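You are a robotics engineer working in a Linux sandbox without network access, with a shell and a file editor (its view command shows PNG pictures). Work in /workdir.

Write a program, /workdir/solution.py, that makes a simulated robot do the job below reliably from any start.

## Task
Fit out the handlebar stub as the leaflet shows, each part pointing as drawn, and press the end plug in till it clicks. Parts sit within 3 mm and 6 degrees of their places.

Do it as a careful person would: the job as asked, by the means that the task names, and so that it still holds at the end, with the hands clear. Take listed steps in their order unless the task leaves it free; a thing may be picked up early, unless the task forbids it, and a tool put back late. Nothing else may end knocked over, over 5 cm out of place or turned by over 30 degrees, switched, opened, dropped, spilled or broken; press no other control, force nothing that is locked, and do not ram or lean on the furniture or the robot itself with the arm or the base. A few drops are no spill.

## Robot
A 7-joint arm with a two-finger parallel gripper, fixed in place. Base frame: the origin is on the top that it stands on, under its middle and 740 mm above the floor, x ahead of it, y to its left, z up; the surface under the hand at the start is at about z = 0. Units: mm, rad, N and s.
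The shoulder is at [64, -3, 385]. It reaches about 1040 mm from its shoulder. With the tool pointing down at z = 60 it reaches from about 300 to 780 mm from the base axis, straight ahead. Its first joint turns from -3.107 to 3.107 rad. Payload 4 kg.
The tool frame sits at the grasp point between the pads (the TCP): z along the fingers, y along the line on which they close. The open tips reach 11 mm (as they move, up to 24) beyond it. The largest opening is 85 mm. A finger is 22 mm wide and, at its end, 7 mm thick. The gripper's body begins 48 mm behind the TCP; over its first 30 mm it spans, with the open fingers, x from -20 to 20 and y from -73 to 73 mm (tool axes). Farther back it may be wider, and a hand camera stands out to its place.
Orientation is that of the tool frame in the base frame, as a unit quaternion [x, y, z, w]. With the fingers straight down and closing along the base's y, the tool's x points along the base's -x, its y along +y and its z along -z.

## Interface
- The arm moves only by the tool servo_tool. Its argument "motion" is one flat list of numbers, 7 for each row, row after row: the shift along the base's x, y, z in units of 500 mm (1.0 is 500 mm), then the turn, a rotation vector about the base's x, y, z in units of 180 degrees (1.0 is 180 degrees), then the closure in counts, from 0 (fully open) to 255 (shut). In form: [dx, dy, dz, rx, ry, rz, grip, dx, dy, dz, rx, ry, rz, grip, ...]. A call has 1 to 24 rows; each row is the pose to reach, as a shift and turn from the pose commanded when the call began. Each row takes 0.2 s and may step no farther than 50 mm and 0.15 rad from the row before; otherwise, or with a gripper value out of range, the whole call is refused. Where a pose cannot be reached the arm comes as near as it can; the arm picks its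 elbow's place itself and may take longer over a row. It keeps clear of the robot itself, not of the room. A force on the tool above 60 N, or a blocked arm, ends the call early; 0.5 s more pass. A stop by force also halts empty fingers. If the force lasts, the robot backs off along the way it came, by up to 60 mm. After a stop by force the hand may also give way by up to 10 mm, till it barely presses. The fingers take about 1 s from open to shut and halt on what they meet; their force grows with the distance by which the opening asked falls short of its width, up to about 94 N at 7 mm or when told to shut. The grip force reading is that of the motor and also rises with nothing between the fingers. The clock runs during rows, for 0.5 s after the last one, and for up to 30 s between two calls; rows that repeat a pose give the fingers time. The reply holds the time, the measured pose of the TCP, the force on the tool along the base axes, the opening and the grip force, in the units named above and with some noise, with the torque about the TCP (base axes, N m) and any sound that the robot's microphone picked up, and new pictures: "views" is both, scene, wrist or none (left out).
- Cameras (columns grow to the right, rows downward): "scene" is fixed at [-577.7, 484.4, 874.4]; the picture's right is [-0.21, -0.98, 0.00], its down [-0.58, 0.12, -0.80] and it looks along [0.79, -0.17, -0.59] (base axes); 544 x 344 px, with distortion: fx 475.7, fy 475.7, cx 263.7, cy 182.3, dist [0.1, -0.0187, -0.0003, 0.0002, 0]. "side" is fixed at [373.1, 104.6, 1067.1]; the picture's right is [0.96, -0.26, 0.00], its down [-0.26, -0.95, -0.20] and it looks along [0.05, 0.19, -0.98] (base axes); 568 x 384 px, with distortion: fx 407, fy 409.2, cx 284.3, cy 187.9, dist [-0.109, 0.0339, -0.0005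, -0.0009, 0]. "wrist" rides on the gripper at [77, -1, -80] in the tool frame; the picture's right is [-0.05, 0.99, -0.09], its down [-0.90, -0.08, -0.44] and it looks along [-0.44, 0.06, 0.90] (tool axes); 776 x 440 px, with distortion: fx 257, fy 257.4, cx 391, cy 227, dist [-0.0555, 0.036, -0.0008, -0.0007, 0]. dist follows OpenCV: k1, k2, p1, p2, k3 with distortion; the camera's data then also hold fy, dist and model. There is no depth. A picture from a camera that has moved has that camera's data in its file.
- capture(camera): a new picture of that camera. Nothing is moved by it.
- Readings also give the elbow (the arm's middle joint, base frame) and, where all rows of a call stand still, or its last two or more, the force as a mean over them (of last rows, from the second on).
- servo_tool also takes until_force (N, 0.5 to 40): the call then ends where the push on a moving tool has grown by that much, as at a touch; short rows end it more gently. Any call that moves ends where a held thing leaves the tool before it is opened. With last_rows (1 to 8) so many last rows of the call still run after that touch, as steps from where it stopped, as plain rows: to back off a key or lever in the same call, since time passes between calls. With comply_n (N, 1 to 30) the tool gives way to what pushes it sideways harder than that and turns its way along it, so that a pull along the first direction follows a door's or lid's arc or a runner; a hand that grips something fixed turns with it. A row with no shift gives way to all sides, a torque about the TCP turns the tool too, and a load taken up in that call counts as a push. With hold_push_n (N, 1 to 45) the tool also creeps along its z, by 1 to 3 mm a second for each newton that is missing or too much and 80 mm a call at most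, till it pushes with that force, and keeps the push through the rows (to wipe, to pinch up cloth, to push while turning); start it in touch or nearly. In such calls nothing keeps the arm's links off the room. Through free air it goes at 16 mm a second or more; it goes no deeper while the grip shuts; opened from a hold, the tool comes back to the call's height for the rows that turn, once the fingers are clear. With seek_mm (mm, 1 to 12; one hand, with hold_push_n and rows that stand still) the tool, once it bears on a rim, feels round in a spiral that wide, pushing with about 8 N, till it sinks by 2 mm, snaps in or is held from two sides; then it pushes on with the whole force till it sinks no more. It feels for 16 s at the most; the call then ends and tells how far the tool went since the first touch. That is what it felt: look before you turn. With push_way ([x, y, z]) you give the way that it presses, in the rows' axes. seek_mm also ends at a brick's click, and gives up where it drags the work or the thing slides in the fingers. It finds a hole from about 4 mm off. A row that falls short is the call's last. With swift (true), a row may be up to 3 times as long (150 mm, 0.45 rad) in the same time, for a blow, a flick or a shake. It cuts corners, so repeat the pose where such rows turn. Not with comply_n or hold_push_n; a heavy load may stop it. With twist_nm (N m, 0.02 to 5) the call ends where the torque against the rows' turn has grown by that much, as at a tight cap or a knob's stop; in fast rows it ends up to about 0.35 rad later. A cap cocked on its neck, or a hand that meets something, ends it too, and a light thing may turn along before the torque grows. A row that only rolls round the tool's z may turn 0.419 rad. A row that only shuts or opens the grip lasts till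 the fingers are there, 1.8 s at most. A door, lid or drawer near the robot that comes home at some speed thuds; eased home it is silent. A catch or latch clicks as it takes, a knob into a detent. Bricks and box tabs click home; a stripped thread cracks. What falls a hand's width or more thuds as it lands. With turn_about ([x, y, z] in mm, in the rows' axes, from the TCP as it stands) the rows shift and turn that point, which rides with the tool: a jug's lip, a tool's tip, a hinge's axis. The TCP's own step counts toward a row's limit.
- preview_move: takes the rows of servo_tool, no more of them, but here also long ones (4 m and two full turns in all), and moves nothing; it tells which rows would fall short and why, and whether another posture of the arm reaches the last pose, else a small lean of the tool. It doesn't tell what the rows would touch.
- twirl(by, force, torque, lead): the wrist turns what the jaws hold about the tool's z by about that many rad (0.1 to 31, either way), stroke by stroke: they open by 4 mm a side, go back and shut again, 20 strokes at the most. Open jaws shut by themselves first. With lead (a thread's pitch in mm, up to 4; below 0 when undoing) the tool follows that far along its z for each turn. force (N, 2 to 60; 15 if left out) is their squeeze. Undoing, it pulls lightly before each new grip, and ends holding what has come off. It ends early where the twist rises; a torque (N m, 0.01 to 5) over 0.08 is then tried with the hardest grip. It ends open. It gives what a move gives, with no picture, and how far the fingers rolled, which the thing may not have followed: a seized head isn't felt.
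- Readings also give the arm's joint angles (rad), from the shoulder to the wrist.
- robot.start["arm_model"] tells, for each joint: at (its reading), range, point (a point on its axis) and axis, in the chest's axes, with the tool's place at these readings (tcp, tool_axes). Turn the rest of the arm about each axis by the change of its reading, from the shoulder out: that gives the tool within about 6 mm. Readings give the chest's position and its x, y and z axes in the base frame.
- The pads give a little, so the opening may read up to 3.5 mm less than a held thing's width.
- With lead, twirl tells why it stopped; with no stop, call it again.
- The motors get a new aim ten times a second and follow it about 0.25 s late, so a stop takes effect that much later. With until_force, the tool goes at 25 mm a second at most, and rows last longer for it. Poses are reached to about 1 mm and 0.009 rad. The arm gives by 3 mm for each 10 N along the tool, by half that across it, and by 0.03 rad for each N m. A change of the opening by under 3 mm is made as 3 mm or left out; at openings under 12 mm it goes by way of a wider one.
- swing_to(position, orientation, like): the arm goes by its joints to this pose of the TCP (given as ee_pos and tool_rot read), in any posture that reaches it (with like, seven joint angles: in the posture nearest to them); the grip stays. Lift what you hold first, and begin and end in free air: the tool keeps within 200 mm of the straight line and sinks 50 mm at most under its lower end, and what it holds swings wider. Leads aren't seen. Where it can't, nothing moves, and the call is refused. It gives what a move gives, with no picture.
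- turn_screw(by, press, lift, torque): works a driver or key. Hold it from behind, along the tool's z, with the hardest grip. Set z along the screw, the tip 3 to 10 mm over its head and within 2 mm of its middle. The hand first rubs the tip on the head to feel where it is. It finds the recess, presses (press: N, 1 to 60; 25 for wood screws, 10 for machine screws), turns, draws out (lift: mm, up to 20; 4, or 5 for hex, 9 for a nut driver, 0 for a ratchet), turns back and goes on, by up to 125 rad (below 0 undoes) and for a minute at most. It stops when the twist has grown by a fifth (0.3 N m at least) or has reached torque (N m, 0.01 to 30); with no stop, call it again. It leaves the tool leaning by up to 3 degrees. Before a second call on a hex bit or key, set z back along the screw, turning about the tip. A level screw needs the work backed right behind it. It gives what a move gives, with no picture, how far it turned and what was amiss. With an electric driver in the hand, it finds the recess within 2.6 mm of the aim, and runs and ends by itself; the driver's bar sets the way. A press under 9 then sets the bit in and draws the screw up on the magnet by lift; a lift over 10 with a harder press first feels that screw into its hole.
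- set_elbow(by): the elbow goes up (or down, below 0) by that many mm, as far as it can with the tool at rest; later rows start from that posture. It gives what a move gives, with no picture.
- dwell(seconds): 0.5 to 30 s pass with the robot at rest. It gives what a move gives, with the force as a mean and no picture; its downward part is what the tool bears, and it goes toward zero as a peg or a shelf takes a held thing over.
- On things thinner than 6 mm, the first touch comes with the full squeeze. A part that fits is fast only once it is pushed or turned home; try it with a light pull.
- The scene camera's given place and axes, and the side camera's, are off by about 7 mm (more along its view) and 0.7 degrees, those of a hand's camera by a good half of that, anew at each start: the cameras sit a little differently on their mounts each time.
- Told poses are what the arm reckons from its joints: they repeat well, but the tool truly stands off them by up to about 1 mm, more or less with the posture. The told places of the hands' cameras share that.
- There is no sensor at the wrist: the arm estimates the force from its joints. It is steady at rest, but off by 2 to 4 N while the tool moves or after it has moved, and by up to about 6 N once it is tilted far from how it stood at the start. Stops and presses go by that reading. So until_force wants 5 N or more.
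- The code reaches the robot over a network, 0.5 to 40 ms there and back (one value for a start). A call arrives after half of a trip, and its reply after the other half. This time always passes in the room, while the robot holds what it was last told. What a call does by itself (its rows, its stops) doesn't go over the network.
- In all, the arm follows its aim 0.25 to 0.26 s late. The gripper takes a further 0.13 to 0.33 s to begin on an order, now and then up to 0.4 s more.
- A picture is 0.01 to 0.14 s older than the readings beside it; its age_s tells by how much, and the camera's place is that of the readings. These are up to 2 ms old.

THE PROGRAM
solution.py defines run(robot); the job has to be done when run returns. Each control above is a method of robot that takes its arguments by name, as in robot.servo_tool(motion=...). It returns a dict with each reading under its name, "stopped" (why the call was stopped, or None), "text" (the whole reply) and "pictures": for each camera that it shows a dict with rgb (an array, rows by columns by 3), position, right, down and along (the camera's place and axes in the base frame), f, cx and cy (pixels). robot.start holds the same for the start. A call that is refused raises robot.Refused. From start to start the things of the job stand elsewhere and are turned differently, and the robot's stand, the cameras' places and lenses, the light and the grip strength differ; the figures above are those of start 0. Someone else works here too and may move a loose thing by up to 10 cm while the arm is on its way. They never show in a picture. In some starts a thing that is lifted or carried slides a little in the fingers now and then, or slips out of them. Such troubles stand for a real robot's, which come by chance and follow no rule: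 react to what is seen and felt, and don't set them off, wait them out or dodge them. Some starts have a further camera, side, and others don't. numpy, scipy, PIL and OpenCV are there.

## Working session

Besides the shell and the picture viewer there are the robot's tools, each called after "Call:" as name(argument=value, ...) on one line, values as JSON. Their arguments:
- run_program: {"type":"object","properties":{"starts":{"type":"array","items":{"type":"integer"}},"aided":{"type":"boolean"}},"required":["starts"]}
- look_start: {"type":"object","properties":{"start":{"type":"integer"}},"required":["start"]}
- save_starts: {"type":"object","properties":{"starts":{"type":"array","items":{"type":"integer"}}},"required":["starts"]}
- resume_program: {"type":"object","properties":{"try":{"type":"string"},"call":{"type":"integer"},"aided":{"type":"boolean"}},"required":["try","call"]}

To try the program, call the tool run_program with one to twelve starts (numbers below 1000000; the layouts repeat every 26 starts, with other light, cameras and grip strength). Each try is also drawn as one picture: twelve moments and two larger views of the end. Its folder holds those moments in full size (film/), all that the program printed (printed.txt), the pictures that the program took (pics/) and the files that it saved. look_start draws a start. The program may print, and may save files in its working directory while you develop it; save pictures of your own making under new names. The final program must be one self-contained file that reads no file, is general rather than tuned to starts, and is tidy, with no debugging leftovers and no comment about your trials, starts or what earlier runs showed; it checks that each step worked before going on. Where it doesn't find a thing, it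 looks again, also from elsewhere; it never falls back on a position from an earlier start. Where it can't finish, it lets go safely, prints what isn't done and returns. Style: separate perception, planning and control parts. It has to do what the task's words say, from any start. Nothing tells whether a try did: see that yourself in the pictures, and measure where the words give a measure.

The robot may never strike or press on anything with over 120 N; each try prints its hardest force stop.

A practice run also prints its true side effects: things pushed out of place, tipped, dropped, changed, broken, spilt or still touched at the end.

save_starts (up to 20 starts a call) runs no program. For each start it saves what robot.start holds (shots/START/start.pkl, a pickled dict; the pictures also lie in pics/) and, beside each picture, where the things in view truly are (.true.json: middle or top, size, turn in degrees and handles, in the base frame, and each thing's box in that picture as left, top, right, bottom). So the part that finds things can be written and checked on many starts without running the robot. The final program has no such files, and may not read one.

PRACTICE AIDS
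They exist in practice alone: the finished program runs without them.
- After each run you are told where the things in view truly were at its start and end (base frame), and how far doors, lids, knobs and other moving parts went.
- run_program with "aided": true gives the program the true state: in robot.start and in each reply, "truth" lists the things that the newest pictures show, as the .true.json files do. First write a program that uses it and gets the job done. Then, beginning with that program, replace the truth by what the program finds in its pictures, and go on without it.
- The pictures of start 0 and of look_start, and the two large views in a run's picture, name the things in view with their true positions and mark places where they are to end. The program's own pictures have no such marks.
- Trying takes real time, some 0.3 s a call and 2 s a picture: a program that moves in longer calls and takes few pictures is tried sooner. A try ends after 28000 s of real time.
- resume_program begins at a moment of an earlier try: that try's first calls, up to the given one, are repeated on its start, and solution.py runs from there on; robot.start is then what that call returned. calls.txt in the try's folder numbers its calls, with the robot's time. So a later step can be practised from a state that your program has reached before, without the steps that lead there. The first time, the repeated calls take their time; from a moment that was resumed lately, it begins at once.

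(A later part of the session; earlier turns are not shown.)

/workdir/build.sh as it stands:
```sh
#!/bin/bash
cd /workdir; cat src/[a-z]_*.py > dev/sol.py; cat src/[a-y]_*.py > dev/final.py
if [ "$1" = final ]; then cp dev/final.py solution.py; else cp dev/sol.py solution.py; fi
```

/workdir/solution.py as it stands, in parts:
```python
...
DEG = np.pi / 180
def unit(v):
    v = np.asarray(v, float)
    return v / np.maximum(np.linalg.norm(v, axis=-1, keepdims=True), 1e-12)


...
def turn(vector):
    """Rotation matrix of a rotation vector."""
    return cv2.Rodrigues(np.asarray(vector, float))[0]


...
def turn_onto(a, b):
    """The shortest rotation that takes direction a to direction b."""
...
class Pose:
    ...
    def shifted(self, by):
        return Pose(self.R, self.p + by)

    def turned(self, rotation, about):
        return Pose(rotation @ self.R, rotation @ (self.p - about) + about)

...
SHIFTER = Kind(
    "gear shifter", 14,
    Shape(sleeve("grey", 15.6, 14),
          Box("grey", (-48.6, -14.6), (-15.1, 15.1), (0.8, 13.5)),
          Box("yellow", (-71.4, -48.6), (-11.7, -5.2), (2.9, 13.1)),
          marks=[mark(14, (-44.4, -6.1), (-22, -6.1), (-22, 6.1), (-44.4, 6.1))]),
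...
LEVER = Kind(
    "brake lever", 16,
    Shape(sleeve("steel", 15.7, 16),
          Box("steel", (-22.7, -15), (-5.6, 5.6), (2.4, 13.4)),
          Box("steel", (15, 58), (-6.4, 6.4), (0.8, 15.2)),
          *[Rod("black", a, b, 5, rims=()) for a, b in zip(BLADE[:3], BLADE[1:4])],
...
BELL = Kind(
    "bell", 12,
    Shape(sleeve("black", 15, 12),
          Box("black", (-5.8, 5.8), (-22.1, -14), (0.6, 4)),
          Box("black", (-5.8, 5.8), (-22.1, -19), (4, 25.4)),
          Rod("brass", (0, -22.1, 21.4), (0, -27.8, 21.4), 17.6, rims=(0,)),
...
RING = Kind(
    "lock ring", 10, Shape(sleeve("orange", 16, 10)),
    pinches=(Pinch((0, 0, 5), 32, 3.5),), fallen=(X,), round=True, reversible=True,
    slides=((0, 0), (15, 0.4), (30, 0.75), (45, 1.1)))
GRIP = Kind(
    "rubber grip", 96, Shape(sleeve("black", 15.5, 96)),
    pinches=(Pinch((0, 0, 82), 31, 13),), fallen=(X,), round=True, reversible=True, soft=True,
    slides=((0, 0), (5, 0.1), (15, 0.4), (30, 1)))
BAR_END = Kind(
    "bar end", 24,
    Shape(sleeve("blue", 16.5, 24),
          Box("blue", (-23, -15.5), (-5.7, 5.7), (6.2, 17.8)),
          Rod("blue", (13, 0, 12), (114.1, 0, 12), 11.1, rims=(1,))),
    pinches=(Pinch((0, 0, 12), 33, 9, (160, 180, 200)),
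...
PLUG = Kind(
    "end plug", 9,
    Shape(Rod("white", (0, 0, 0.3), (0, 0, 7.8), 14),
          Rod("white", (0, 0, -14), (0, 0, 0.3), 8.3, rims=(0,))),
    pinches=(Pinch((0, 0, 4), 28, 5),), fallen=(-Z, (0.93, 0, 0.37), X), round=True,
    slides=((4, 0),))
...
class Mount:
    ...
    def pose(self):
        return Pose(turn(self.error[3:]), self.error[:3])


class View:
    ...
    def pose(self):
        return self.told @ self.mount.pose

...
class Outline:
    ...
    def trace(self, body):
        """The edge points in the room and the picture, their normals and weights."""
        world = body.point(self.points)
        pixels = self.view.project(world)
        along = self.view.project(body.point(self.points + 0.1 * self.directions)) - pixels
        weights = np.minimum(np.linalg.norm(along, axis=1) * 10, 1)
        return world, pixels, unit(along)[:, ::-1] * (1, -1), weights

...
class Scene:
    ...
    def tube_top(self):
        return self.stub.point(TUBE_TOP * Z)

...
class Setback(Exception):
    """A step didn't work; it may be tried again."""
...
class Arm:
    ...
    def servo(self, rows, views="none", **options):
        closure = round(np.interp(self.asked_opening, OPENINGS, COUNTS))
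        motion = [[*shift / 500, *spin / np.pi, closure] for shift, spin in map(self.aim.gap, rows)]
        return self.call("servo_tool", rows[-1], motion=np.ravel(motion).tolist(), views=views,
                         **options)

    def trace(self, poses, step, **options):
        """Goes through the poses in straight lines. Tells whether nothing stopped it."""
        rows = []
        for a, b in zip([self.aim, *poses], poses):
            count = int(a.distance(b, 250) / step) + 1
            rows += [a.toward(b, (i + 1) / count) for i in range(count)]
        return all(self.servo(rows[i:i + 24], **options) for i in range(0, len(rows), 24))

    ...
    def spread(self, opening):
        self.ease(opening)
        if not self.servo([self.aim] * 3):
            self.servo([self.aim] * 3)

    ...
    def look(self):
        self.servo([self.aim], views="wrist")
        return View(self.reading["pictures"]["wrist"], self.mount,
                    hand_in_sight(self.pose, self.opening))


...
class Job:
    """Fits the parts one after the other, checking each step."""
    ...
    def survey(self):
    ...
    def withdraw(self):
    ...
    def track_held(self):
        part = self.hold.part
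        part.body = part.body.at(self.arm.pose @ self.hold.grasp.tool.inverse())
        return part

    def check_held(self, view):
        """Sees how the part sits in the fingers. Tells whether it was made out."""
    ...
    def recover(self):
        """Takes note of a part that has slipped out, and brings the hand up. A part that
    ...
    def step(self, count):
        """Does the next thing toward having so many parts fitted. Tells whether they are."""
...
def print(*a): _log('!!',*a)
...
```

```bash
cd /workdir && cat dev/x_grip8.py | tail -22; cat dev/pics.py; ls runs/033_start10/pics | tail -12; grep -n "hard\|PIC" runs/033_start10/log.txt | tail -8 | cut -c1-420
```

```text
        if mode=='tap':
            go(32,5,0,step=8); go(32,-8,0,step=5); go(22,-8,0); go(32,-8,0,step=5); go(32,5,0,step=5); go(0,5,0,step=8); go(0,-5,0)
        else:
            if mode=='hard': go(0,3,0); go(0,-4,0); go(0,4,0)
            go(5,5,10,step=12); go(5,-1,10); go(2,-1.5,10,step=1); go(-1,-2,10,step=1); go(0,-2,0,step=6); go(0,-8,0)
        print('TRY',mode,sq,*T)
        print('END',round(W-arm.opening,1),arm.reading['grip_force'],'F',arm.load, self.check_held(arm.look()) and np.round(bottom(),1),round(np.arccos(self.track_held().body.axis[2])/DEG,1))
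        self.hold.offers=0; self.withdraw(); raise Setback('next')
    self.thread_on=thread
    def cradle(w): arm.spread(w-MODES[n[0]][1]); arm.gripping=True; print('GRIP',w-arm.opening,arm.reading['grip_force'])
    self.arm.cradle=cradle
    for _ in range(20):
        try:
            self.stack_checked=True
            if n[0]>=5 and not self.hold or len(sc.stack)!=4: break
            self.recover(); self.stack_checked=True
            if len(sc.stack)==4: self.step(5)
        except Impasse: break
        except Setback as e:
            print(e)
    self.recover()
Job.run=_only
"""pics.py run n1 n2 ... : montage of the wrist pictures of these calls (cropped unless FULL)"""
from rp import *
import os
rec=[r for r in pickle.load(open(rundir(sys.argv[1])+'/rec.pkl','rb')) if not isinstance(r[2],str)]
ims=[]
for n in map(int,sys.argv[2:]):
    while 'wrist' not in rec[n][2]['pictures']: n-=1
    im=full(rec[n][2])['pictures']['wrist']['rgb']; im=(255*(im/255.)**float(os.environ.get('G',0.6))).astype(np.uint8)
    im=cv2.resize(im,(582,330)) if os.environ.get('FULL') else cv2.resize(im[130:390,270:530],(440,440),interpolation=cv2.INTER_CUBIC)
    cv2.putText(im,str(n),(4,16),0,0.6,(255,255,0),2); ims.append(im)
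show('a.jpg',mont(ims,3 if os.environ.get('FULL') else min(4,len(ims))))
234_wrist.json
234_wrist.png
236_wrist.json
236_wrist.png
242_wrist.json
242_wrist.png
244_wrist.json
244_wrist.png
265_wrist.json
265_wrist.png
269_wrist.json
269_wrist.png
276:      #197 367s servo 1r [0.0, 0.0, 0.0] -> [566.9, 79.6, 181.0] F [2.0, -1.0, -1.0] w 49.2 0.1 PIC    
279:      #199 372s servo 1r [0.0, 0.0, 0.0] -> [567.3, 79.9, 121.2] F [-0.0, 0.0, 0.0] w 49.2 0.0 PIC    
282:      #201 376s servo 1r [0.0, 0.0, 0.0] -> [567.0, 79.6, 81.1] F [1.0, -1.0, -0.0] w 49.2 0.1 PIC    
289:      #206 386s servo 1r [0.0, 0.0, 0.0] -> [403.7, 302.5, 322.4] F [1.0, -1.0, -1.0] w 15.5 57.1 PIC    
293:      #208 389s servo 1r [0.0, 0.0, 0.0] -> [404.4, 302.6, 294.0] F [1.0, -1.0, 0.0] w 15.5 57.6 PIC    
316:!! TRY hard 25 (0,3,0):15.6/58/F0/z4/t0 (0,-4,0):15.6/58/F13/z0/t0 (0,4,0):15.6/58/F-1/z2/t0 (5,5,10):15.6/58/F-1/z2/t10 (5,-1,10):15.6/57/F1/z-1/t10 (2,-1.5,10):15.1/61/F2/z-1/t9 (-1,-2,10):15.6/58/F10/z0/t11 (0,-2,0):15.6/58/F11/z0/t0 (0,-8,0):15.6/58/F35/z0/t0
317:      #228 410s servo 1r [0.0, 0.0, 0.0] -> [404.6, 303.0, 288.4] F [-4.0, 1.0, 36.0] w 15.5 57.2 PIC    
325:      #232 418s servo 1r [0.0, 0.0, 0.0] -> [566.6, 80.2, 358.4] F [2.0, -1.0, -0.0] w 15.5 57.6 PIC    
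```

```bash
cd /workdir && cat dev/rp.py | head -30; G=0.45 python dev/pics.py 033_start10 201 208 228; ls -la a.jpg /tmp/a.jpg dev/a.jpg 2>/dev/null
```

```text
"""offline replay of a recorded try"""
import sys,glob,pickle,importlib.util; sys.path.insert(0,'/workdir/dev')
import numpy as np, cv2
from u import mont,show
def rundir(r):
    return sorted(glob.glob(f'/workdir/runs/*_start{r}'))[-1] if str(r).isdigit() else '/workdir/runs/'+r
def module(path):
    sp=importlib.util.spec_from_file_location('m'+str(abs(hash(path))),path); m=importlib.util.module_from_spec(sp); sys.modules[sp.name]=m; sp.loader.exec_module(m); return m
def full(r):
    r=dict(r); r['pictures']={k:dict(p,rgb=cv2.imdecode(p['rgb'],1)) for k,p in r['pictures'].items()}; return r
class End(BaseException): pass
class Replay:
    class Refused(Exception): pass
    def __init__(s,rec,upto): s.rec=rec; s.i=0; s.upto=upto; s.start=full(rec[0][2])
    def __getattr__(s,name):
        def f(**k):
            s.i+=1
            if s.i>s.upto or s.i>=len(s.rec): raise End
            n,kk,r=s.rec[s.i]; assert n==name,(s.i,n,name)
            if isinstance(r,str): raise s.Refused(r)
            return full(r)
        return f
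def replay(r,upto=1e9,new=False):
    d=rundir(r); M=module('/workdir/dev/sol.py' if new else d+'/solution.py'); rec=pickle.load(open(d+'/rec.pkl','rb'))
    job=M.Job(M._Proxy(Replay(rec,upto)))
    try: job.run()
    except End: pass
    return M,job
```

```bash
cd /workdir && grep -n "def show" -A4 dev/u.py; find / -name a.jpg -mmin -5 2>/dev/null
```

```text
11:def show(name,im): cv2.imwrite('/workdir/v/'+name,im[:,:,::-1] if im.ndim==3 else im)
12-def warp(c,P):
13-    uv=proj(c,P).astype(np.float32); return cv2.remap(c['rgb'],uv[...,0],uv[...,1],cv2.INTER_CUBIC)
14-def ray(c,uv):
15-    K=np.array([[c['f'],0,c['cx']],[0,c['fy'],c['cy']],[0,0,1]])
/workdir/v/a.jpg
```

View /workdir/v/a.jpg

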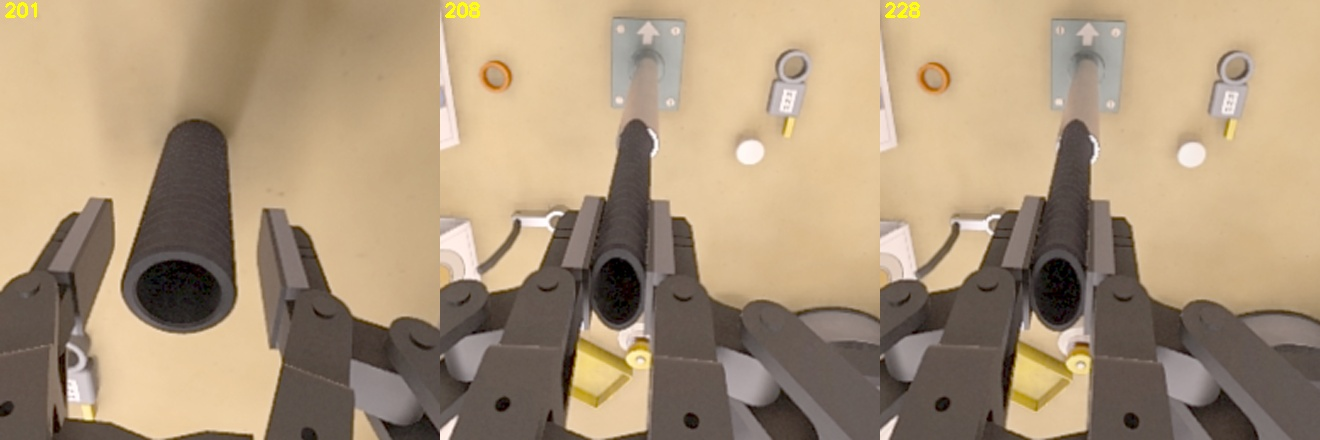

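```bash
cd /workdir && cat > dev/x_grip11.py <<'E'

MODES=(('hook',25),('tap',25),('wedge',25),('hook',10),('wedge',10))
LEAFLET_ORDER=(GRIP,SHIFTER,LEVER,BELL,RING,RING,BAR_END,PLUG)
object.__setattr__(GRIP,'slides',((80,0),))
def _only(self):
    self.survey(); sc=self.scene; arm=self.arm; n=[0]
    def bottom(): return self.track_held().body.pose.p-sc.tube_top
    def grip(w,soft):
        if not arm.gripping: arm.spread(w-MODES[min(n[0],len(MODES)-1)][1]); arm.gripping=arm.reading['grip_force']>1.5
        return arm.gripping
    arm.grip=grip
    def thread(rim):
        W=self.hold.grasp.width; mode,sq=MODES[n[0]]; n[0]+=1; T=[]
        b=self.track_held().body
        p=arm.pose.turned(turn_onto(b.axis,Z),b.pose.p).shifted(-bottom()); ay=p.R[:,1]; ax=unit(np.cross(ay,Z))
        if mode=='wedge': ay,ax=ax,unit(np.cross(ax,Z))
        def at(y,z,t): return p.turned(turn(-ax*t*DEG),sc.tube_top).shifted(y*ay+z*Z)
        def go(*a,step=2):
            arm.trace([at(*a)],step); arm.servo([at(*a)])
            t=[t for t in arm.reading['truth'] if 'grip' in t['name']][0]; tl=min(t['tilt'],180-t['tilt'])
            T.append(f"{a}:{W-arm.opening:.1f}/{arm.reading['grip_force']:.0f}/F{arm.load:.0f},{np.dot(arm.reading['wrist_force'],ay):.0f}/z{t['centre'][2]-48*sc.stub.scale*np.cos(tl*DEG)-sc.tube_top[2]:.0f}/t{tl}".replace(' ',''))
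        try:
            if mode=='tap':
                go(30,5,0,step=8); go(30,-8,0,step=5)
                for y in (20,17,14,11): go(y,-8,0)
                go(30,-8,0,step=5); go(30,5,0,step=5); go(0,5,0,step=8)
            else:
                go(10,8,20,step=12); go(10,-2,20)
                for y in (7,5,3,1,-1,-3): go(y,-2,20,step=1)
                go(0,-2,15); go(0,-2,8); go(0,-2,0,step=6); go(0,-5,0)
        finally: print('TRY',mode,sq,*T)
        self.check_held(arm.look())
        self.hold.offers=0; self.withdraw(); raise Setback('next')
    self.coax_on=thread
    for _ in range(20):
        try:
            if n[0]>=len(MODES) and not self.hold or sc.stack: break
            self.step(1)
        except Impasse: break
        except Setback as e:
            print(e)
    self.recover()
Job.run=_only
E
./build.sh; cat dev/x_grip11.py >> solution.py
```

```text
(no output)
```

Call:
run_program(starts=[24,9], aided=true)

```text
start 24: the program ran to its end; ended at 506 s after 287 calls; force stops 0; side effects: none; picture: runs/041_start24/film.png
truly, at the start (base frame, mm): gear shifter middle [640.0, 256.0, 3.0], turned 123.0 degrees; brake lever middle [354.0, 311.0, 52.0], turned 141.0 degrees; brass bell middle [762.0, 280.0, 17.0], turned -48.0 degrees; lock ring middle [568.0, 283.0, 1.0], turned 11.0 degrees; rubber grip middle [636.0, 192.0, 47.0], turned 0.0 degrees; lock ring middle [741.0, 183.0, 1.0], turned -127.0 degrees; blue bar end middle [446.0, 329.0, 9.0], turned -107.0 degrees; end plug middle [415.0, 225.0, 8.0], turned -45.0 degrees; brass thumb nut middle [219.0, 216.0, 100.0], turned -4.0 degrees; clamping flange middle [219.0, 216.0, 88.0], turned -4.0 degrees; felt wheel middle [219.0, 216.0, 75.0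], turned -4.0 degrees
truly, at the end (base frame, mm): gear shifter middle [640.0, 256.0, 3.0], turned 123.0 degrees; brake lever middle [354.0, 311.0, 52.0], turned 141.0 degrees; brass bell middle [762.0, 280.0, 17.0], turned -48.0 degrees; lock ring middle [568.0, 283.0, 1.0], turned 11.0 degrees; rubber grip middle [568.0, -2.0, 47.0], turned -165.0 degrees; lock ring middle [741.0, 183.0, 1.0], turned -127.0 degrees; blue bar end middle [446.0, 329.0, 9.0], turned -107.0 degrees; end plug middle [415.0, 225.0, 8.0], turned -45.0 degrees

start 9: the program ran to its end; ended at 519 s after 290 calls; force stops 0; side effects: none; picture: runs/041_start9/film.png
truly, at the start (base frame, mm): gear shifter middle [670.0, 9.0, -2.0], turned -61.0 degrees; brake lever middle [633.0, 224.0, 40.0], turned 163.0 degrees; brass bell middle [593.0, 85.0, 10.0], turned 94.0 degrees; lock ring middle [805.0, 149.0, -4.0], turned 159.0 degrees; rubber grip middle [436.0, 208.0, 36.0], turned 177.0 degrees; lock ring middle [375.0, 252.0, -4.0], turned -128.0 degrees; blue bar end middle [497.0, 290.0, 3.0], turned 49.0 degrees; end plug middle [377.0, 116.0, 2.0], turned -33.0 degrees
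truly, at the end (base frame, mm): gear shifter middle [670.0, 9.0, -2.0], turned -61.0 degrees; brake lever middle [633.0, 224.0, 40.0], turned 163.0 degrees; brass bell middle [593.0, 85.0, 10.0], turned 94.0 degrees; lock ring middle [805.0, 149.0, -4.0], turned 159.0 degrees; rubber grip middle [522.0, -56.0, 36.0], turned 45.0 degrees; lock ring middle [375.0, 252.0, -4.0], turned -128.0 degrees; blue bar end middle [497.0, 290.0, 3.0], turned 49.0 degrees; end plug middle [377.0, 116.0, 2.0], turned -33.0 degrees
```

```bash
cd /workdir && grep -h '!!' runs/041_*/log.txt | cut -c1-520
```

```text
!! TRY hook 25 (10,8,20):16.7/78/F1,0/z7/t20 (10,-2,20):16.7/77/F5,1/z0/t20 (7,-2,20):16.7/78/F11,3/z1/t21 (5,-2,20):15.5/82/F21,6/z0/t20 (3,-2,20):16.3/80/F19,7/z0/t20 (1,-2,20):16.7/81/F7,8/z1/t18 (-1,-2,20):16.7/77/F0,1/z8/t20 (-3,-2,20):16.7/77/F0,1/z7/t20 (0,-2,15):16.7/77/F0,0/z8/t15 (0,-2,8):16.7/78/F-0,0/z8/t8 (0,-2,0):16.7/78/F-0,-0/z8/t1 (0,-5,0):16.7/77/F0,-0/z5/t1
!! next
!! TRY tap 25 (30,5,0):16.3/74/F0,-0/z4/t0 (30,-8,0):16.3/75/F1,0/z-8/t0 (20,-8,0):16.3/75/F0,2/z-8/t0 (17,-8,0):16.3/74/F1,7/z-8/t1 (14,-8,0):16.3/74/F2,15/z-7/t3 (11,-8,0):15.5/79/F1,26/z-7/t5 (30,-8,0):16.7/73/F-2,5/z-7/t4 (30,5,0):16.7/73/F1,-1/z6/t4 (0,5,0):16.7/73/F0,0/z6/t4
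!! next
!! TRY wedge 25 (10,8,20):16.7/66/F-0,-1/z8/t20 (10,-2,20):16.7/66/F12,5/z1/t20 (7,-2,20):16.7/66/F24,8/z2/t17 (5,-2,20):16.7/66/F25,7/z2/t17 (3,-2,20):16.7/66/F24,7/z2/t15 (1,-2,20):16.7/66/F24,7/z2/t14 (-1,-2,20):16.7/66/F22,6/z2/t12 (-3,-2,20):16.3/66/F22,6/z2/t11 (0,-2,15):16.3/66/F13,-2/z2/t8 (0,-2,8):16.3/66/F7,-0/z2/t1 (0,-2,0):16.3/66/F-1,-1/z7/t7 (0,-5,0):16.3/66/F-0,-0/z3/t7
!! next
!! it slid in the fingers
!! TRY hook 10 (10,8,20):8.9/7/F1,1/z8/t20 (10,-2,20):8.9/7/F4,1/z-0/t21 (7,-2,20):8.9/7/F2,0/z0/t20 (5,-2,20):8.9/7/F2,-0/z0/t20 (3,-2,20):8.9/6/F2,1/z0/t20 (1,-2,20):9.7/7/F4,2/z0/t19 (-1,-2,20):8.9/7/F3,3/z-0/t18 (-3,-2,20):8.9/7/F3,4/z1/t17 (0,-2,15):9.7/6/F1,2/z1/t14 (0,-2,8):8.9/6/F1,3/z2/t6 (0,-2,0):8.9/7/F0,-0/z2/t1 (0,-5,0):8.9/8/F4,0/z2/t1
!! next
!! TRY wedge 10 (10,8,20):9.7/7/F0,-2/z8/t20 (10,-2,20):9.7/8/F4,-1/z0/t20 (7,-2,20):9.7/8/F3,-0/z1/t19 (5,-2,20):9.7/6/F3,-1/z1/t18 (3,-2,20):9.7/8/F3,-0/z1/t16 (1,-2,20):9.7/8/F2,-0/z1/t15 (-1,-2,20):9.7/7/F3,-0/z2/t13 (-3,-2,20):9.7/7/F3,-1/z2/t12 (0,-2,15):9.7/8/F0,-1/z2/t8 (0,-2,8):9.7/8/F0,-2/z2/t1 (0,-2,0):9.7/8/F1,-1/z5/t7 (0,-5,0):9.7/7/F5,-1/z4/t7
!! next
!! TRY hook 25 (10,8,20):14.3/64/F-0,0/z9/t20 (10,-2,20):14.3/64/F6,-1/z1/t20 (7,-2,20):14.3/64/F11,5/z1/t19 (5,-2,20):14.3/64/F21,15/z1/t19 (3,-2,20):14.3/64/F30,22/z1/t19 (1,-2,20):14.3/64/F36,28/z1/t18 (-1,-2,20):13.9/64/F34,34/z1/t17 (-3,-2,20):11.5/62/F18,35/z1/t14 (0,-2,15):11.5/63/F-4,26/z2/t10 (0,-2,8):14.3/63/F-0,-1/z10/t8 (0,-2,0):14.3/64/F1,0/z9/t1 (0,-5,0):14.3/64/F1,0/z6/t1
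!! next
!! TRY tap 25 (30,5,0):14.3/60/F-0,-1/z5/t0 (30,-8,0):14.3/59/F0,0/z-8/t0 (20,-8,0):14.3/60/F1,1/z-8/t0 (17,-8,0):14.3/60/F0,-0/z-8/t0 (14,-8,0):14.3/58/F2,9/z-8/t1 (11,-8,0):14.3/59/F3,19/z-8/t3 (30,-8,0):14.3/59/F0,-0/z-7/t0 (30,5,0):14.3/60/F0,-1/z5/t1 (0,5,0):14.3/60/F-0,1/z4/t1
!! next
!! TRY wedge 25 (10,8,20):14.3/58/F-1,-1/z9/t20 (10,-2,20):14.3/58/F4,1/z1/t20 (7,-2,20):14.3/58/F14,11/z1/t18 (5,-2,20):14.3/58/F27,13/z1/t14 (3,-2,20):14.3/58/F40,12/z2/t12 (1,-2,20):14.3/59/F42,8/z2/t13 (-1,-2,20):14.3/58/F44,10/z1/t13 (-3,-2,20):14.3/58/F42,12/z2/t12 (0,-2,15):14.3/58/F39,5/z1/t7 (0,-2,8):14.3/58/F28,4/z2/t0 (0,-2,0):14.3/57/F16,1/z3/t8 (0,-5,0):14.3/58/F14,1/z3/t8
!! next
!! TRY hook 10 (10,8,20):8.7/7/F-0,-1/z8/t20 (10,-2,20):9.1/8/F4,-1/z-0/t20 (7,-2,20):8.7/10/F6,5/z1/t19 (5,-2,20):8.7/9/F5,2/z1/t19 (3,-2,20):9.1/8/F4,2/z1/t19 (1,-2,20):9.1/8/F3,5/z1/t19 (-1,-2,20):8.7/7/F3,4/z1/t17 (-3,-2,20):8.7/8/F3,4/z1/t16 (0,-2,15):8.7/8/F-2,3/z2/t13 (0,-2,8):8.7/8/F-1,1/z5/t8 (0,-2,0):8.7/7/F0,-0/z5/t1 (0,-5,0):8.7/8/F3,1/z2/t0
!! next
!! TRY wedge 10 (10,8,20):8.7/8/F-0,-0/z9/t20 (10,-2,20):8.7/8/F4,1/z1/t20 (7,-2,20):8.7/7/F4,3/z1/t18 (5,-2,20):8.7/8/F4,3/z1/t17 (3,-2,20):8.7/8/F4,1/z2/t15 (1,-2,20):8.7/7/F5,3/z1/t13 (-1,-2,20):8.7/8/F5,3/z1/t11 (-3,-2,20):8.7/7/F4,1/z2/t10 (0,-2,15):8.7/8/F3,2/z1/t7 (0,-2,8):8.7/8/F-0,0/z2/t0 (0,-2,0):8.7/8/F-1,-0/z4/t8 (0,-5,0):9.1/7/F8,1/z4/t9
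!! next
```

```bash
cd /workdir && ls && wc -l src/* && cat src/p_job.py
```

```text
build.sh
dev
pics
runs
shots
solution.py
src
start0
v
   448 src/a_geometry.py
   232 src/b_models.py
   231 src/c_vision.py
   148 src/d_find.py
    46 src/e_relief.py
   227 src/f_scene.py
   547 src/h_plan.py
   138 src/m_control.py
   454 src/p_job.py
    68 src/z_debug.py
  2539 total


# =============================================================================
# The job
# =============================================================================

MOST_STEPS = 24
MOST_IMPASSES = 3
MOST_CORRECTIONS = 5
MOST_OFFERS = 5
LIGHT_SQUEEZES = (1.6, 1.2, 1.4, 0.9)


@dataclass
class Hold:
    """A part in the fingers, the way by which it was taken, and how often it may still
    be offered to the tube before it is set down and taken anew."""

    part: Part
    grasp: Grasp
    source: Access
    offers: int


class Job:
    """Fits the parts one after the other, checking each step."""

    def __init__(self, robot):
        self.arm = Arm(robot)
        self.scene = self.hand = None
        self.target = self.way = self.hold = None
        self.stack_checked, self.impasses = True, 0
        self.shunned, self.corrected = [], []
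        self.light_squeezes = cycle(LIGHT_SQUEEZES)

    def planner(self, tight=False):
        return Planner(self.scene, self.hand, self.arm.kinematics, self.shunned, tight)

    # Looking round

    def views_from(self, poses):
        self.arm.spread(OPENINGS[-1])
        views = []
        for pose in poses:
            try:
                self.arm.swing(pose)
                views.append(self.arm.look())
            except Hindered:
                continue
        return views

    def survey(self):
        arm, kinematics = self.arm, self.arm.kinematics
        spots = spot_stub_feet([View(p, Mount()) for p in arm.reading["pictures"].values()])
        ahead = [520 * heading(bearing(arm.pose.p) + a * DEG) for a in (0, -35, 35, -70, 70)]
        for place in [*spots[:3], *ahead]:
            views = self.views_from(viewpoints(kinematics, place, FIRST_LOOKS))
            stub = find_stub(views, place) if views else None
            if stub:
                views = self.views_from(viewpoints(kinematics, stub.pose.p, SURVEY)) or views
                self.scene = Scene(stub, views)
                self.hand = Hand(views[0].hand.pose.inverse() @ views[0].pose)
                return
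        raise Setback("the stub wasn't found")

    def look_round(self, place):
        planner = self.planner()
        poses = [pose for pose in viewpoints(self.arm.kinematics, place, SEARCH)
                 if planner.over_relief([pose.shifted(-40 * Z)], OPENINGS[-1])]
        views = self.views_from(poses)
        if views:
            self.scene.find_missing(views)

    def look_for(self, parts):
        """Looks for what has left its place, and farther round if none of the parts is
        known. Returns those that are."""
        scene = self.scene
        while scene.lost_at:
            place = scene.lost_at.pop()
            if scene.missing:
                self.look_round(place)
        for offset in [0 * Z] + [230 * heading(a * DEG) for a in range(20 * self.impasses, 360, 60)]:
            if not any(part.body for part in parts):
                self.look_round(scene.stub.pose.p + offset)
        if not any(part.body for part in parts):
            raise Impasse("it wasn't found")
        return [part for part in parts if part.body]

    def check_stack(self):
        place = self.scene.stub.pose.p + self.scene.stack[-1].kind.height / 2 * Z
        views = self.views_from(viewpoints(self.arm.kinematics, place, INSPECTION))
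        if not views:
            raise Setback("the stub couldn't be looked at")
        self.scene.check_stack(views)
        self.stack_checked = True

    # Moving along a planned way

    def enter(self, way):
        self.withdraw()
        self.target = way.poses[0]
        self.arm.swing(way.poses[-1])
        self.way = way

    def stretch_to(self, rise):
        poses = self.way.poses
        return self.way.stretch(self.arm.height, min(poses[0].p[2] + rise, poses[-1].p[2]))

    def sink_to(self, height, force=10, step=4):
        """Goes straight down. Tells whether it ended early at a touch."""
        return self.arm.feel([self.arm.aim.shifted((height - self.arm.aim.p[2]) * Z)], force, step)

    def withdraw(self):
        if self.way:
            way = self.way.passing(self.arm.pose)
            *poses, top = way.stretch(self.arm.height, way.poses[-1].p[2])
            self.arm.reach([*poses, self.arm.kinematics.drawn_in(top)], 15)
            if self.arm.height < top.p[2] - 15:
                raise Hindered("the hand didn't come clear")
            self.way = None

    # Taking, carrying and letting go

    def approach(self, part, way):
        """Brings the open fingers round a part, looking at it on the way down."""
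        arm, scene, views, missing = self.arm, self.scene, [], self.scene.missing
        part.body = way.body
        play = ON_STUB if part in scene.stack else STANDING if part.upright else LYING
        self.enter(way)
        arm.spread(way.opening)
        for rise in (200, 100, 40, 0):
            if rise >= 100 and play is not ON_STUB:
                arm.move(self.stretch_to(rise))
            elif arm.feel(self.stretch_to(rise)) and arm.height > self.way.poses[0].p[2] + 2.5:
                raise Hindered("the hand met something on its way down")
            view, before = arm.look(), part.body
            if rise >= 100:
                scene.watch(view)
            if part.body and not scene.follow(part, [view], play, earlier=views) and play is not ON_STUB:
                scene.forget(part)
            if scene.missing != missing or part.body.distance_moved(way.body) > 7:
                raise Setback("things aren't where they were")
            views = [view] if part.body.distance_moved(before) > 3 else [*views, view]
            self.way = way.ending_at(part.body.pose @ way.grasp.tool)
        if arm.pose.distance(self.way.poses[0], 0) > 2:
            arm.feel(self.way.poses[:1])

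    def take(self, move):
        arm, part, way = self.arm, move.part, move.picking
        self.approach(part, way)
        if not arm.grip(way.grasp.width, part.kind.soft):
            arm.spread(way.opening)
            if part not in self.scene.stack:
                self.scene.forget(part)
            raise Hindered("the fingers didn't get hold of it")
        across = arm.pose.R[:, 1]
        centred = part.body.pose.shifted(across * (across @ (arm.pose.p - self.way.poses[0].p)))
        self.hold = Hold(part, replace(way.grasp, tool=centred.inverse() @ arm.pose), way,
                         MOST_OFFERS * (move.purpose is Purpose.MOUNT))

    def track_held(self):
        part = self.hold.part
        part.body = part.body.at(self.arm.pose @ self.hold.grasp.tool.inverse())
        return part

    def check_held(self, view):
        """Sees how the part sits in the fingers. Tells whether it was made out."""
        part, grasp, tool = self.track_held(), self.hold.grasp, self.arm.pose
        if part.kind.soft:
            share = min(1, (self.arm.opening + 0.9) / grasp.width)
            part.body = replace(part.body, shape=part.kind.shape.flattened(grasp.tool.R[:, 1], share))
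        seen = self.scene.follow(part, [view], IN_HAND, tool @ PAD_MIDDLE)
        part.body = replace(part.body, shape=part.kind.shape)
        self.hold.grasp = replace(grasp, tool=part.body.pose.inverse() @ tool)
        return seen

    def keep_to(self, way, offset=0):
        """Fits the way to the grasp as it now is, unless that needs a new plan."""
        tool = way.body.pose @ self.hold.grasp.tool
        higher = np.clip(tool.p[2] - way.poses[0].p[2], 0, 30)
        if tool.distance(way.poses[0].shifted(higher * Z), 100) > 7:
            raise Setback("it slid in the fingers")
        self.way = way.ending_at(tool.shifted(offset))

    def let_go(self):
        part, self.hold = self.track_held(), None
        self.arm.spread(self.way.opening)
        return part

    def touch_down(self, sure):
        """Lowers the held part onto the top and lets it go. Unless it is sure to stand
        where the way leads, it is to be looked for."""
        arm, way, grasp = self.arm, self.way, self.hold.grasp
        early = arm.feel(self.stretch_to(3)) or arm.feel(self.stretch_to(-1), 6, 0.5)
        sure = sure and not (early and arm.height > way.poses[0].p[2] + 3)
        part = self.let_go()
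        if sure and part.upright:
            part.body = way.body
        else:
            part.tried += (grasp,)
            self.scene.forget(part)

    def set_down(self, way):
        """Puts the held part on the top by a planned way, else back where it was."""
        self.enter(way or self.hold.source)
        sure = way and self.check_held(self.arm.look())
        if sure:
            self.keep_to(way)
        self.arm.move(self.stretch_to(100))
        self.touch_down(sure)

    def drag(self, way):
        """Draws the held part just over the top to where the way leads."""
        arm = self.arm
        self.way, self.target = way, way.poses[0]
        if arm.feel([arm.aim.shifted(6 * Z), way.poses[0].shifted(6 * Z)], 12, 5):
            raise Hindered("it met something on the top")
        self.touch_down(True)

    # Fitting

    def confirm_hold(self, view):
        if not self.check_held(view):
            self.hold.offers = 0
            raise Setback("it isn't in the fingers as it was taken")

    def line_up(self, way):
        """Holds the part just over the tube. Returns the tool's height as they meet."""
        arm, scene = self.arm, self.scene
        rim = scene.tube_top[2] - way.body.corners[:, 2].min()
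        self.enter(way)
        for gap in (35, 5):
            arm.move(self.stretch_to(rim + gap), 12)
            view = arm.look()
            self.confirm_hold(view)
            self.keep_to(way, scene.tube_offset(view))
        arm.move(self.stretch_to(rim + 4), 3)
        return self.way.poses[0].p[2] + rim

    def thread_on(self, rim):
        """Gets the held part onto the tube's end."""
        arm, force = self.arm, 15 if self.hold.part.kind is PLUG else 9
        if self.sink_to(rim - 8, force, 0.8) and arm.height > rim - 3.5:
            arm.press(force, 3, seek_mm=4)
        self.confirm_hold(arm.look())

    def coax_on(self, rim):
        """Wrings a soft part onto the tube's end. If the tube can't open its flattened bore,
        the fingers ease till it is just round; they do so in one step, from well below."""
        arm, scene, hold, width = self.arm, self.scene, self.hold, self.hold.grasp.width
        hold.offers = max(0, hold.offers - 2)
        self.sink_to(rim - 1, 9, 0.8)
        arm.wring(scene.tube_top, 2.5)
        if arm.opening < width - 1.6:
            if arm.opening > width - 4.6:
                arm.spread(width - 8)
            arm.ease(width - next(self.light_squeezes))
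        for _ in range(3):
            arm.wring(scene.tube_top, 3.2)
            self.confirm_hold(arm.look())
            mouth, axis = hold.part.body.pose.p, hold.part.body.axis
            if angle_between(axis, Z) > 1.5 * DEG:
                arm.trace([arm.aim.turned(turn_onto(axis, Z), mouth)], 3)
            if mouth[2] < scene.tube_top[2] - 8:
                break
        if not arm.grip(width, soft=True):
            raise Setback("it slipped out of the fingers")
        self.thread_on(arm.height + 2)

    def uncock(self):
        """Frees a part that jams on the tube: a soft one by wringing it, another by raising
        the side on which it is held."""
        arm, bore = self.arm, self.track_held().body.pose.p
        if self.hold.part.kind.soft:
            for depth in (5, 7):
                arm.wring(self.scene.tube_top, depth)
        else:
            hinge = unit(np.cross(arm.pose.p - bore, Z))
            arm.trace([arm.pose.turned(turn(hinge * 2 * DEG), bore)], 3)

    def lower(self, body):
        """Brings the held part down the tube and lets it go just over the body's place,
        since a push would turn the loose parts below."""
        arm = self.arm
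        for _ in range(4):
            end = arm.height + body.pose.p[2] - self.track_held().body.pose.p[2]
            if arm.height < end + 4 or not self.sink_to(end + 3, 12) or arm.height < end + 20:
                self.leave_on_stub(self.let_go())
                return
            self.uncock()
        self.hold.offers = 0
        raise Setback("it stuck on the tube")

    def leave_on_stub(self, part):
        if part not in self.scene.stack:
            self.scene.stack.append(part)
        part.body, self.stack_checked = self.scene.seat(part), False

    def mount(self, way):
        self.hold.offers -= 1
        part, rim = self.hold.part, self.line_up(way)
        (self.coax_on if part.kind.soft else self.thread_on)(rim)
        if not self.scene.on_tube(part.body) or part.body.axis[2] < np.cos(6 * DEG):
            raise Setback("it didn't go onto the tube")
        self.lower(way.body)

    def straighten(self, way):
        """Turns the held part round the tube to where the way leads. A soft one that only
        hung on the tube's end is put on anew."""
        start, grasp = self.track_held().body.pose, self.hold.grasp
        end = Pose(way.body.pose.R, np.append(way.body.pose.p[:2], start.p[2] + 1))
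        self.arm.feel([start.toward(end, share) @ grasp.tool for share in np.linspace(0.2, 1, 5)], 12)
        self.way = way
        if self.hold.part.kind.soft and start.p[2] > self.scene.tube_top[2] - 10:
            self.hold.offers = MOST_OFFERS
            self.mount(way)
        else:
            self.lower(way.body)

    def carry_out(self, move):
        if move.purpose is Purpose.STRAIGHTEN:
            self.corrected.append(move.part)
            self.stack_checked = False
        self.take(move)
        {Purpose.MOUNT: self.mount, Purpose.SHIFT: self.set_down, Purpose.DRAG: self.drag,
         Purpose.STRAIGHTEN: self.straighten}[move.purpose](move.placing)

    def deliver(self):
        """Goes on with a part that is still held after a setback."""
        hold, planner = self.hold, self.planner()
        way = planner.mounting(hold.part, hold.grasp) if hold.offers else None
        if way and not way.blockers:
            self.mount(way)
        else:
            hold.offers = 0
            self.set_down(planner.setting_down(hold.part, hold.grasp))

    def press_plug(self):
        """Presses on the plug's cap with the tips of the shut fingers."""
        arm, plug = self.arm, self.scene.stack[-1]
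        above = viewpoints(arm.kinematics, self.scene.stub.pose.p, STRAIGHT_DOWN)[0]
        home = Pose(above.R, self.scene.seat(plug).point(8 * Z) + finger_reach(0) * Z)
        self.enter(Access(plug.body, None, 0, [home, above], 0, []))
        arm.spread(0)
        self.stack_checked = False
        self.sink_to(home.p[2] + 16)
        self.sink_to(home.p[2] - 2, 8, 1)
        for force in (25, 45):
            if not arm.clicked:
                arm.press(force, 8)
        while not arm.clicked and arm.load < 52 and arm.height > home.p[2] - 3 and not arm.reading["stopped"]:
            arm.servo([arm.aim.shifted(-1.5 * Z)] * 2)
        if not arm.clicked:
            raise Impasse("the plug didn't click")

    # The order of things

    def recover(self):
        """Takes note of a part that has slipped out, and brings the hand up. A part that
        won't come off the tube is left on it."""
        arm, scene = self.arm, self.scene
        if self.hold and self.hold.part.kind.soft:
            arm.grip(self.hold.grasp.width, soft=True)
        if self.hold and not arm.gripping:
            part, self.hold = self.track_held(), None
            if part in scene.stack or part in scene.due and scene.off_tube(part.body) < 8:
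                self.leave_on_stub(part)
            else:
                scene.forget(part)
                self.stack_checked = not scene.stack
            if self.way:
                arm.spread(self.way.opening)
        try:
            self.withdraw()
        except Hindered:
            if self.hold and scene.on_tube(self.track_held().body):
                self.leave_on_stub(self.let_go())
            raise

    def correction(self):
        """The move that sets the lowest crooked part straight, or None."""
        moves = (self.planner().straightening(part) for part in self.scene.stack
                 if not self.scene.sits_well(part) and self.corrected.count(part) < MOST_CORRECTIONS)
        return next(filter(None, moves), None)

    def step(self, count):
        """Does the next thing toward having so many parts fitted. Tells whether they are."""
        scene = self.scene
        self.recover()
        if self.hold:
            self.deliver()
            return False
        if not self.stack_checked:
            self.check_stack()
        move = self.correction()
        if not move and len(scene.stack) < count:
            parts = self.look_for(scene.due)
            move = self.planner().next_move(parts) or self.planner(tight=True).next_move(parts)
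            if not move:
                self.shunned.clear()
                scene.forget(parts[0])
                raise Impasse("the hand has no way to it")
        if move:
            self.carry_out(move)
        elif count == len(LEAFLET_ORDER) and not self.arm.clicked:
            self.press_plug()
        else:
            return True
        return False

    def fit(self, count):
        self.shunned, self.impasses, self.arm.heard = [], 0, ""
        for _ in range(MOST_STEPS):
            try:
                if self.step(count):
                    return
            except Setback as setback:
                print(f"Step {count}, {LEAFLET_ORDER[count - 1].name}: {setback}.")
                if isinstance(setback, Hindered) and self.target:
                    self.shunned.append(self.target)
                self.impasses += isinstance(setback, Impasse)
                if self.impasses == MOST_IMPASSES:
                    break
        raise Setback("too many tries failed")

    def stand_down(self):
        """Puts down what is still held and brings the hand clear."""
        for _ in range(MOST_OFFERS):
            try:
                self.recover()
                if self.hold:
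                    self.hold.offers = 0
                    self.deliver()
            except Setback as setback:
                print(f"Letting go: {setback}.")

    def run(self):
        done = 0
        try:
            self.survey()
            while done < len(LEAFLET_ORDER):
                self.fit(done + 1)
                done += 1
        except Setback as setback:
            print(f"Stopped: {setback}.")
            self.stand_down()
        faults = [f"the {part.kind.name} doesn't seem to sit as drawn"
                  for part in (self.scene.stack[:done] if done else []) if not self.scene.sits_well(part)]
        faults += [f"the {kind.name} isn't fitted" for kind in LEAFLET_ORDER[done:]]
        print(f"Not done: {'; '.join(faults)}." if faults else "All parts are fitted and the plug has clicked.")


def run(robot):
    Job(robot).run()
```

```bash
cd /workdir && cat src/m_control.py && cat dev/x_grip11.py && cat build.sh
```

```text
# =============================================================================
# Control
# =============================================================================

class Setback(Exception):
    """A step didn't work; it may be tried again."""


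class Hindered(Setback):
    """The arm didn't get where it was sent."""


class Impasse(Setback):
    """A setback that a further try seldom mends."""


class Arm:
    """Moves the arm and the fingers, and takes the pictures."""

    def __init__(self, robot):
        self.robot, self.reading = robot, robot.start
        self.kinematics, self.mount = Kinematics(robot.start), Mount()
        self.aim, self.asked_opening = self.pose, OPENINGS[-1]
        self.gripping, self.heard = False, ""

    @property
    def pose(self):
        return Pose(Rotation.from_quat(self.reading["tool_rot"]).as_matrix(),
                    self.reading["ee_pos"])

    @property
    def height(self):
        return self.reading["ee_pos"][2]

    @property
    def opening(self):
        return self.reading["grip_width"]

    @property
    def load(self):
        return self.reading["wrist_force"][2]

    @property
    def clicked(self):
        return "snap" in self.heard or "click" in self.heard

    def call(self, control, aim, **arguments):
        """Runs a control that ends at the aim. Tells whether it got there."""
        try:
            self.reading = getattr(self.robot, control)(**arguments)
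        except self.robot.Refused as refusal:
            raise Hindered(f"a move was refused ({refusal})") from None
        self.heard += str(self.reading.get("heard", ""))
        arrived = not self.reading["stopped"] and self.pose.distance(aim, 60) < 3
        self.aim = aim if arrived else self.pose
        if self.gripping and self.reading["grip_force"] < 0.5:
            self.gripping = False
            raise Setback("it slipped out of the fingers")
        return arrived

    def servo(self, rows, views="none", **options):
        closure = round(np.interp(self.asked_opening, OPENINGS, COUNTS))
        motion = [[*shift / 500, *spin / np.pi, closure] for shift, spin in map(self.aim.gap, rows)]
        return self.call("servo_tool", rows[-1], motion=np.ravel(motion).tolist(), views=views,
                         **options)

    def trace(self, poses, step, **options):
        """Goes through the poses in straight lines. Tells whether nothing stopped it."""
        rows = []
        for a, b in zip([self.aim, *poses], poses):
            count = int(a.distance(b, 250) / step) + 1
            rows += [a.toward(b, (i + 1) / count) for i in range(count)]
        return all(self.servo(rows[i:i + 24], **options) for i in range(0, len(rows), 24))

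    def reach(self, poses, step):
        """Goes through the poses, and makes up for ending short. Tells whether it got there."""
        return self.trace(poses, step) or not self.reading["stopped"] and self.trace(poses[-1:], 10)

    def move(self, poses, step=25):
        if not self.reach(poses, step):
            raise Hindered("the arm didn't reach a pose")

    def feel(self, poses, force=10, step=4):
        """Goes slowly through the poses. Tells whether it ended early at a touch."""
        for _ in range(5):
            if self.trace(poses, step, until_force=force):
                return False
            before, poses = self.pose, poses[-1:]
            if self.trace(poses, step, until_force=force):
                return False
            if self.pose.distance(before, 0) < 3:
                break
        return True

    def swing(self, tool):
        for pose, joints in self.kinematics.legs(np.array(self.reading["joint angles"]), tool):
            try:
                self.call("swing_to", pose, position=pose.p.tolist(), like=joints.tolist(),
                          orientation=Rotation.from_matrix(pose.R).as_quat().tolist())
            except Hindered:
                self.trace([pose], 20)
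            if self.reading["stopped"] or self.pose.distance(pose, 60) > 12:
                raise Hindered("a swing didn't reach its end")

    def ease(self, opening):
        """Has the fingers go to an opening during the next move."""
        self.gripping, self.asked_opening = False, opening

    def spread(self, opening):
        self.ease(opening)
        if not self.servo([self.aim] * 3):
            self.servo([self.aim] * 3)

    def grip(self, width, soft):
        """Shuts the fingers on a thing, a soft one till it is felt. Tells whether they hold it."""
        for squeeze in (5, 8.5, 13, 18) if soft else (7,):
            if not self.gripping:
                self.spread(width - squeeze)
                self.gripping = self.reading["grip_force"] > 1.8 and self.opening < width + 4
        return self.gripping

    def wring(self, centre, depth):
        """Sinks by a depth while turning to and fro round the vertical through a centre."""
        sways = 7.5 * DEG * np.array([1, 2, 1, 0, -1, -2, -1, 0])
        self.servo([self.aim.turned(turn(Z * sway), centre).shifted(-depth * i / len(sways) * Z)
                    for i, sway in enumerate(sways, 1)])

    def press(self, force, rows, **options):
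        """Pushes straight down with the force, from where the tool stands."""
        self.servo([self.aim] * rows, hold_push_n=force, push_way=[0, 0, -1], **options)
        self.aim = self.pose

    def look(self):
        self.servo([self.aim], views="wrist")
        return View(self.reading["pictures"]["wrist"], self.mount,
                    hand_in_sight(self.pose, self.opening))

MODES=(('hook',25),('tap',25),('wedge',25),('hook',10),('wedge',10))
LEAFLET_ORDER=(GRIP,SHIFTER,LEVER,BELL,RING,RING,BAR_END,PLUG)
object.__setattr__(GRIP,'slides',((80,0),))
def _only(self):
    self.survey(); sc=self.scene; arm=self.arm; n=[0]
    def bottom(): return self.track_held().body.pose.p-sc.tube_top
    def grip(w,soft):
        if not arm.gripping: arm.spread(w-MODES[min(n[0],len(MODES)-1)][1]); arm.gripping=arm.reading['grip_force']>1.5
        return arm.gripping
    arm.grip=grip
    def thread(rim):
        W=self.hold.grasp.width; mode,sq=MODES[n[0]]; n[0]+=1; T=[]
        b=self.track_held().body
        p=arm.pose.turned(turn_onto(b.axis,Z),b.pose.p).shifted(-bottom()); ay=p.R[:,1]; ax=unit(np.cross(ay,Z))
        if mode=='wedge': ay,ax=ax,unit(np.cross(ax,Z))
        def at(y,z,t): return p.turned(turn(-ax*t*DEG),sc.tube_top).shifted(y*ay+z*Z)
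        def go(*a,step=2):
            arm.trace([at(*a)],step); arm.servo([at(*a)])
            t=[t for t in arm.reading['truth'] if 'grip' in t['name']][0]; tl=min(t['tilt'],180-t['tilt'])
            T.append(f"{a}:{W-arm.opening:.1f}/{arm.reading['grip_force']:.0f}/F{arm.load:.0f},{np.dot(arm.reading['wrist_force'],ay):.0f}/z{t['centre'][2]-48*sc.stub.scale*np.cos(tl*DEG)-sc.tube_top[2]:.0f}/t{tl}".replace(' ',''))
        try:
            if mode=='tap':
                go(30,5,0,step=8); go(30,-8,0,step=5)
                for y in (20,17,14,11): go(y,-8,0)
                go(30,-8,0,step=5); go(30,5,0,step=5); go(0,5,0,step=8)
            else:
                go(10,8,20,step=12); go(10,-2,20)
                for y in (7,5,3,1,-1,-3): go(y,-2,20,step=1)
                go(0,-2,15); go(0,-2,8); go(0,-2,0,step=6); go(0,-5,0)
        finally: print('TRY',mode,sq,*T)
        self.check_held(arm.look())
        self.hold.offers=0; self.withdraw(); raise Setback('next')
    self.coax_on=thread
    for _ in range(20):
        try:
            if n[0]>=len(MODES) and not self.hold or sc.stack: break
            self.step(1)
        except Impasse: break
        except Setback as e:
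            print(e)
    self.recover()
Job.run=_only
#!/bin/bash
cd /workdir; cat src/[a-z]_*.py > dev/sol.py; cat src/[a-y]_*.py > dev/final.py
if [ "$1" = final ]; then cp dev/final.py solution.py; else cp dev/sol.py solution.py; fi
```

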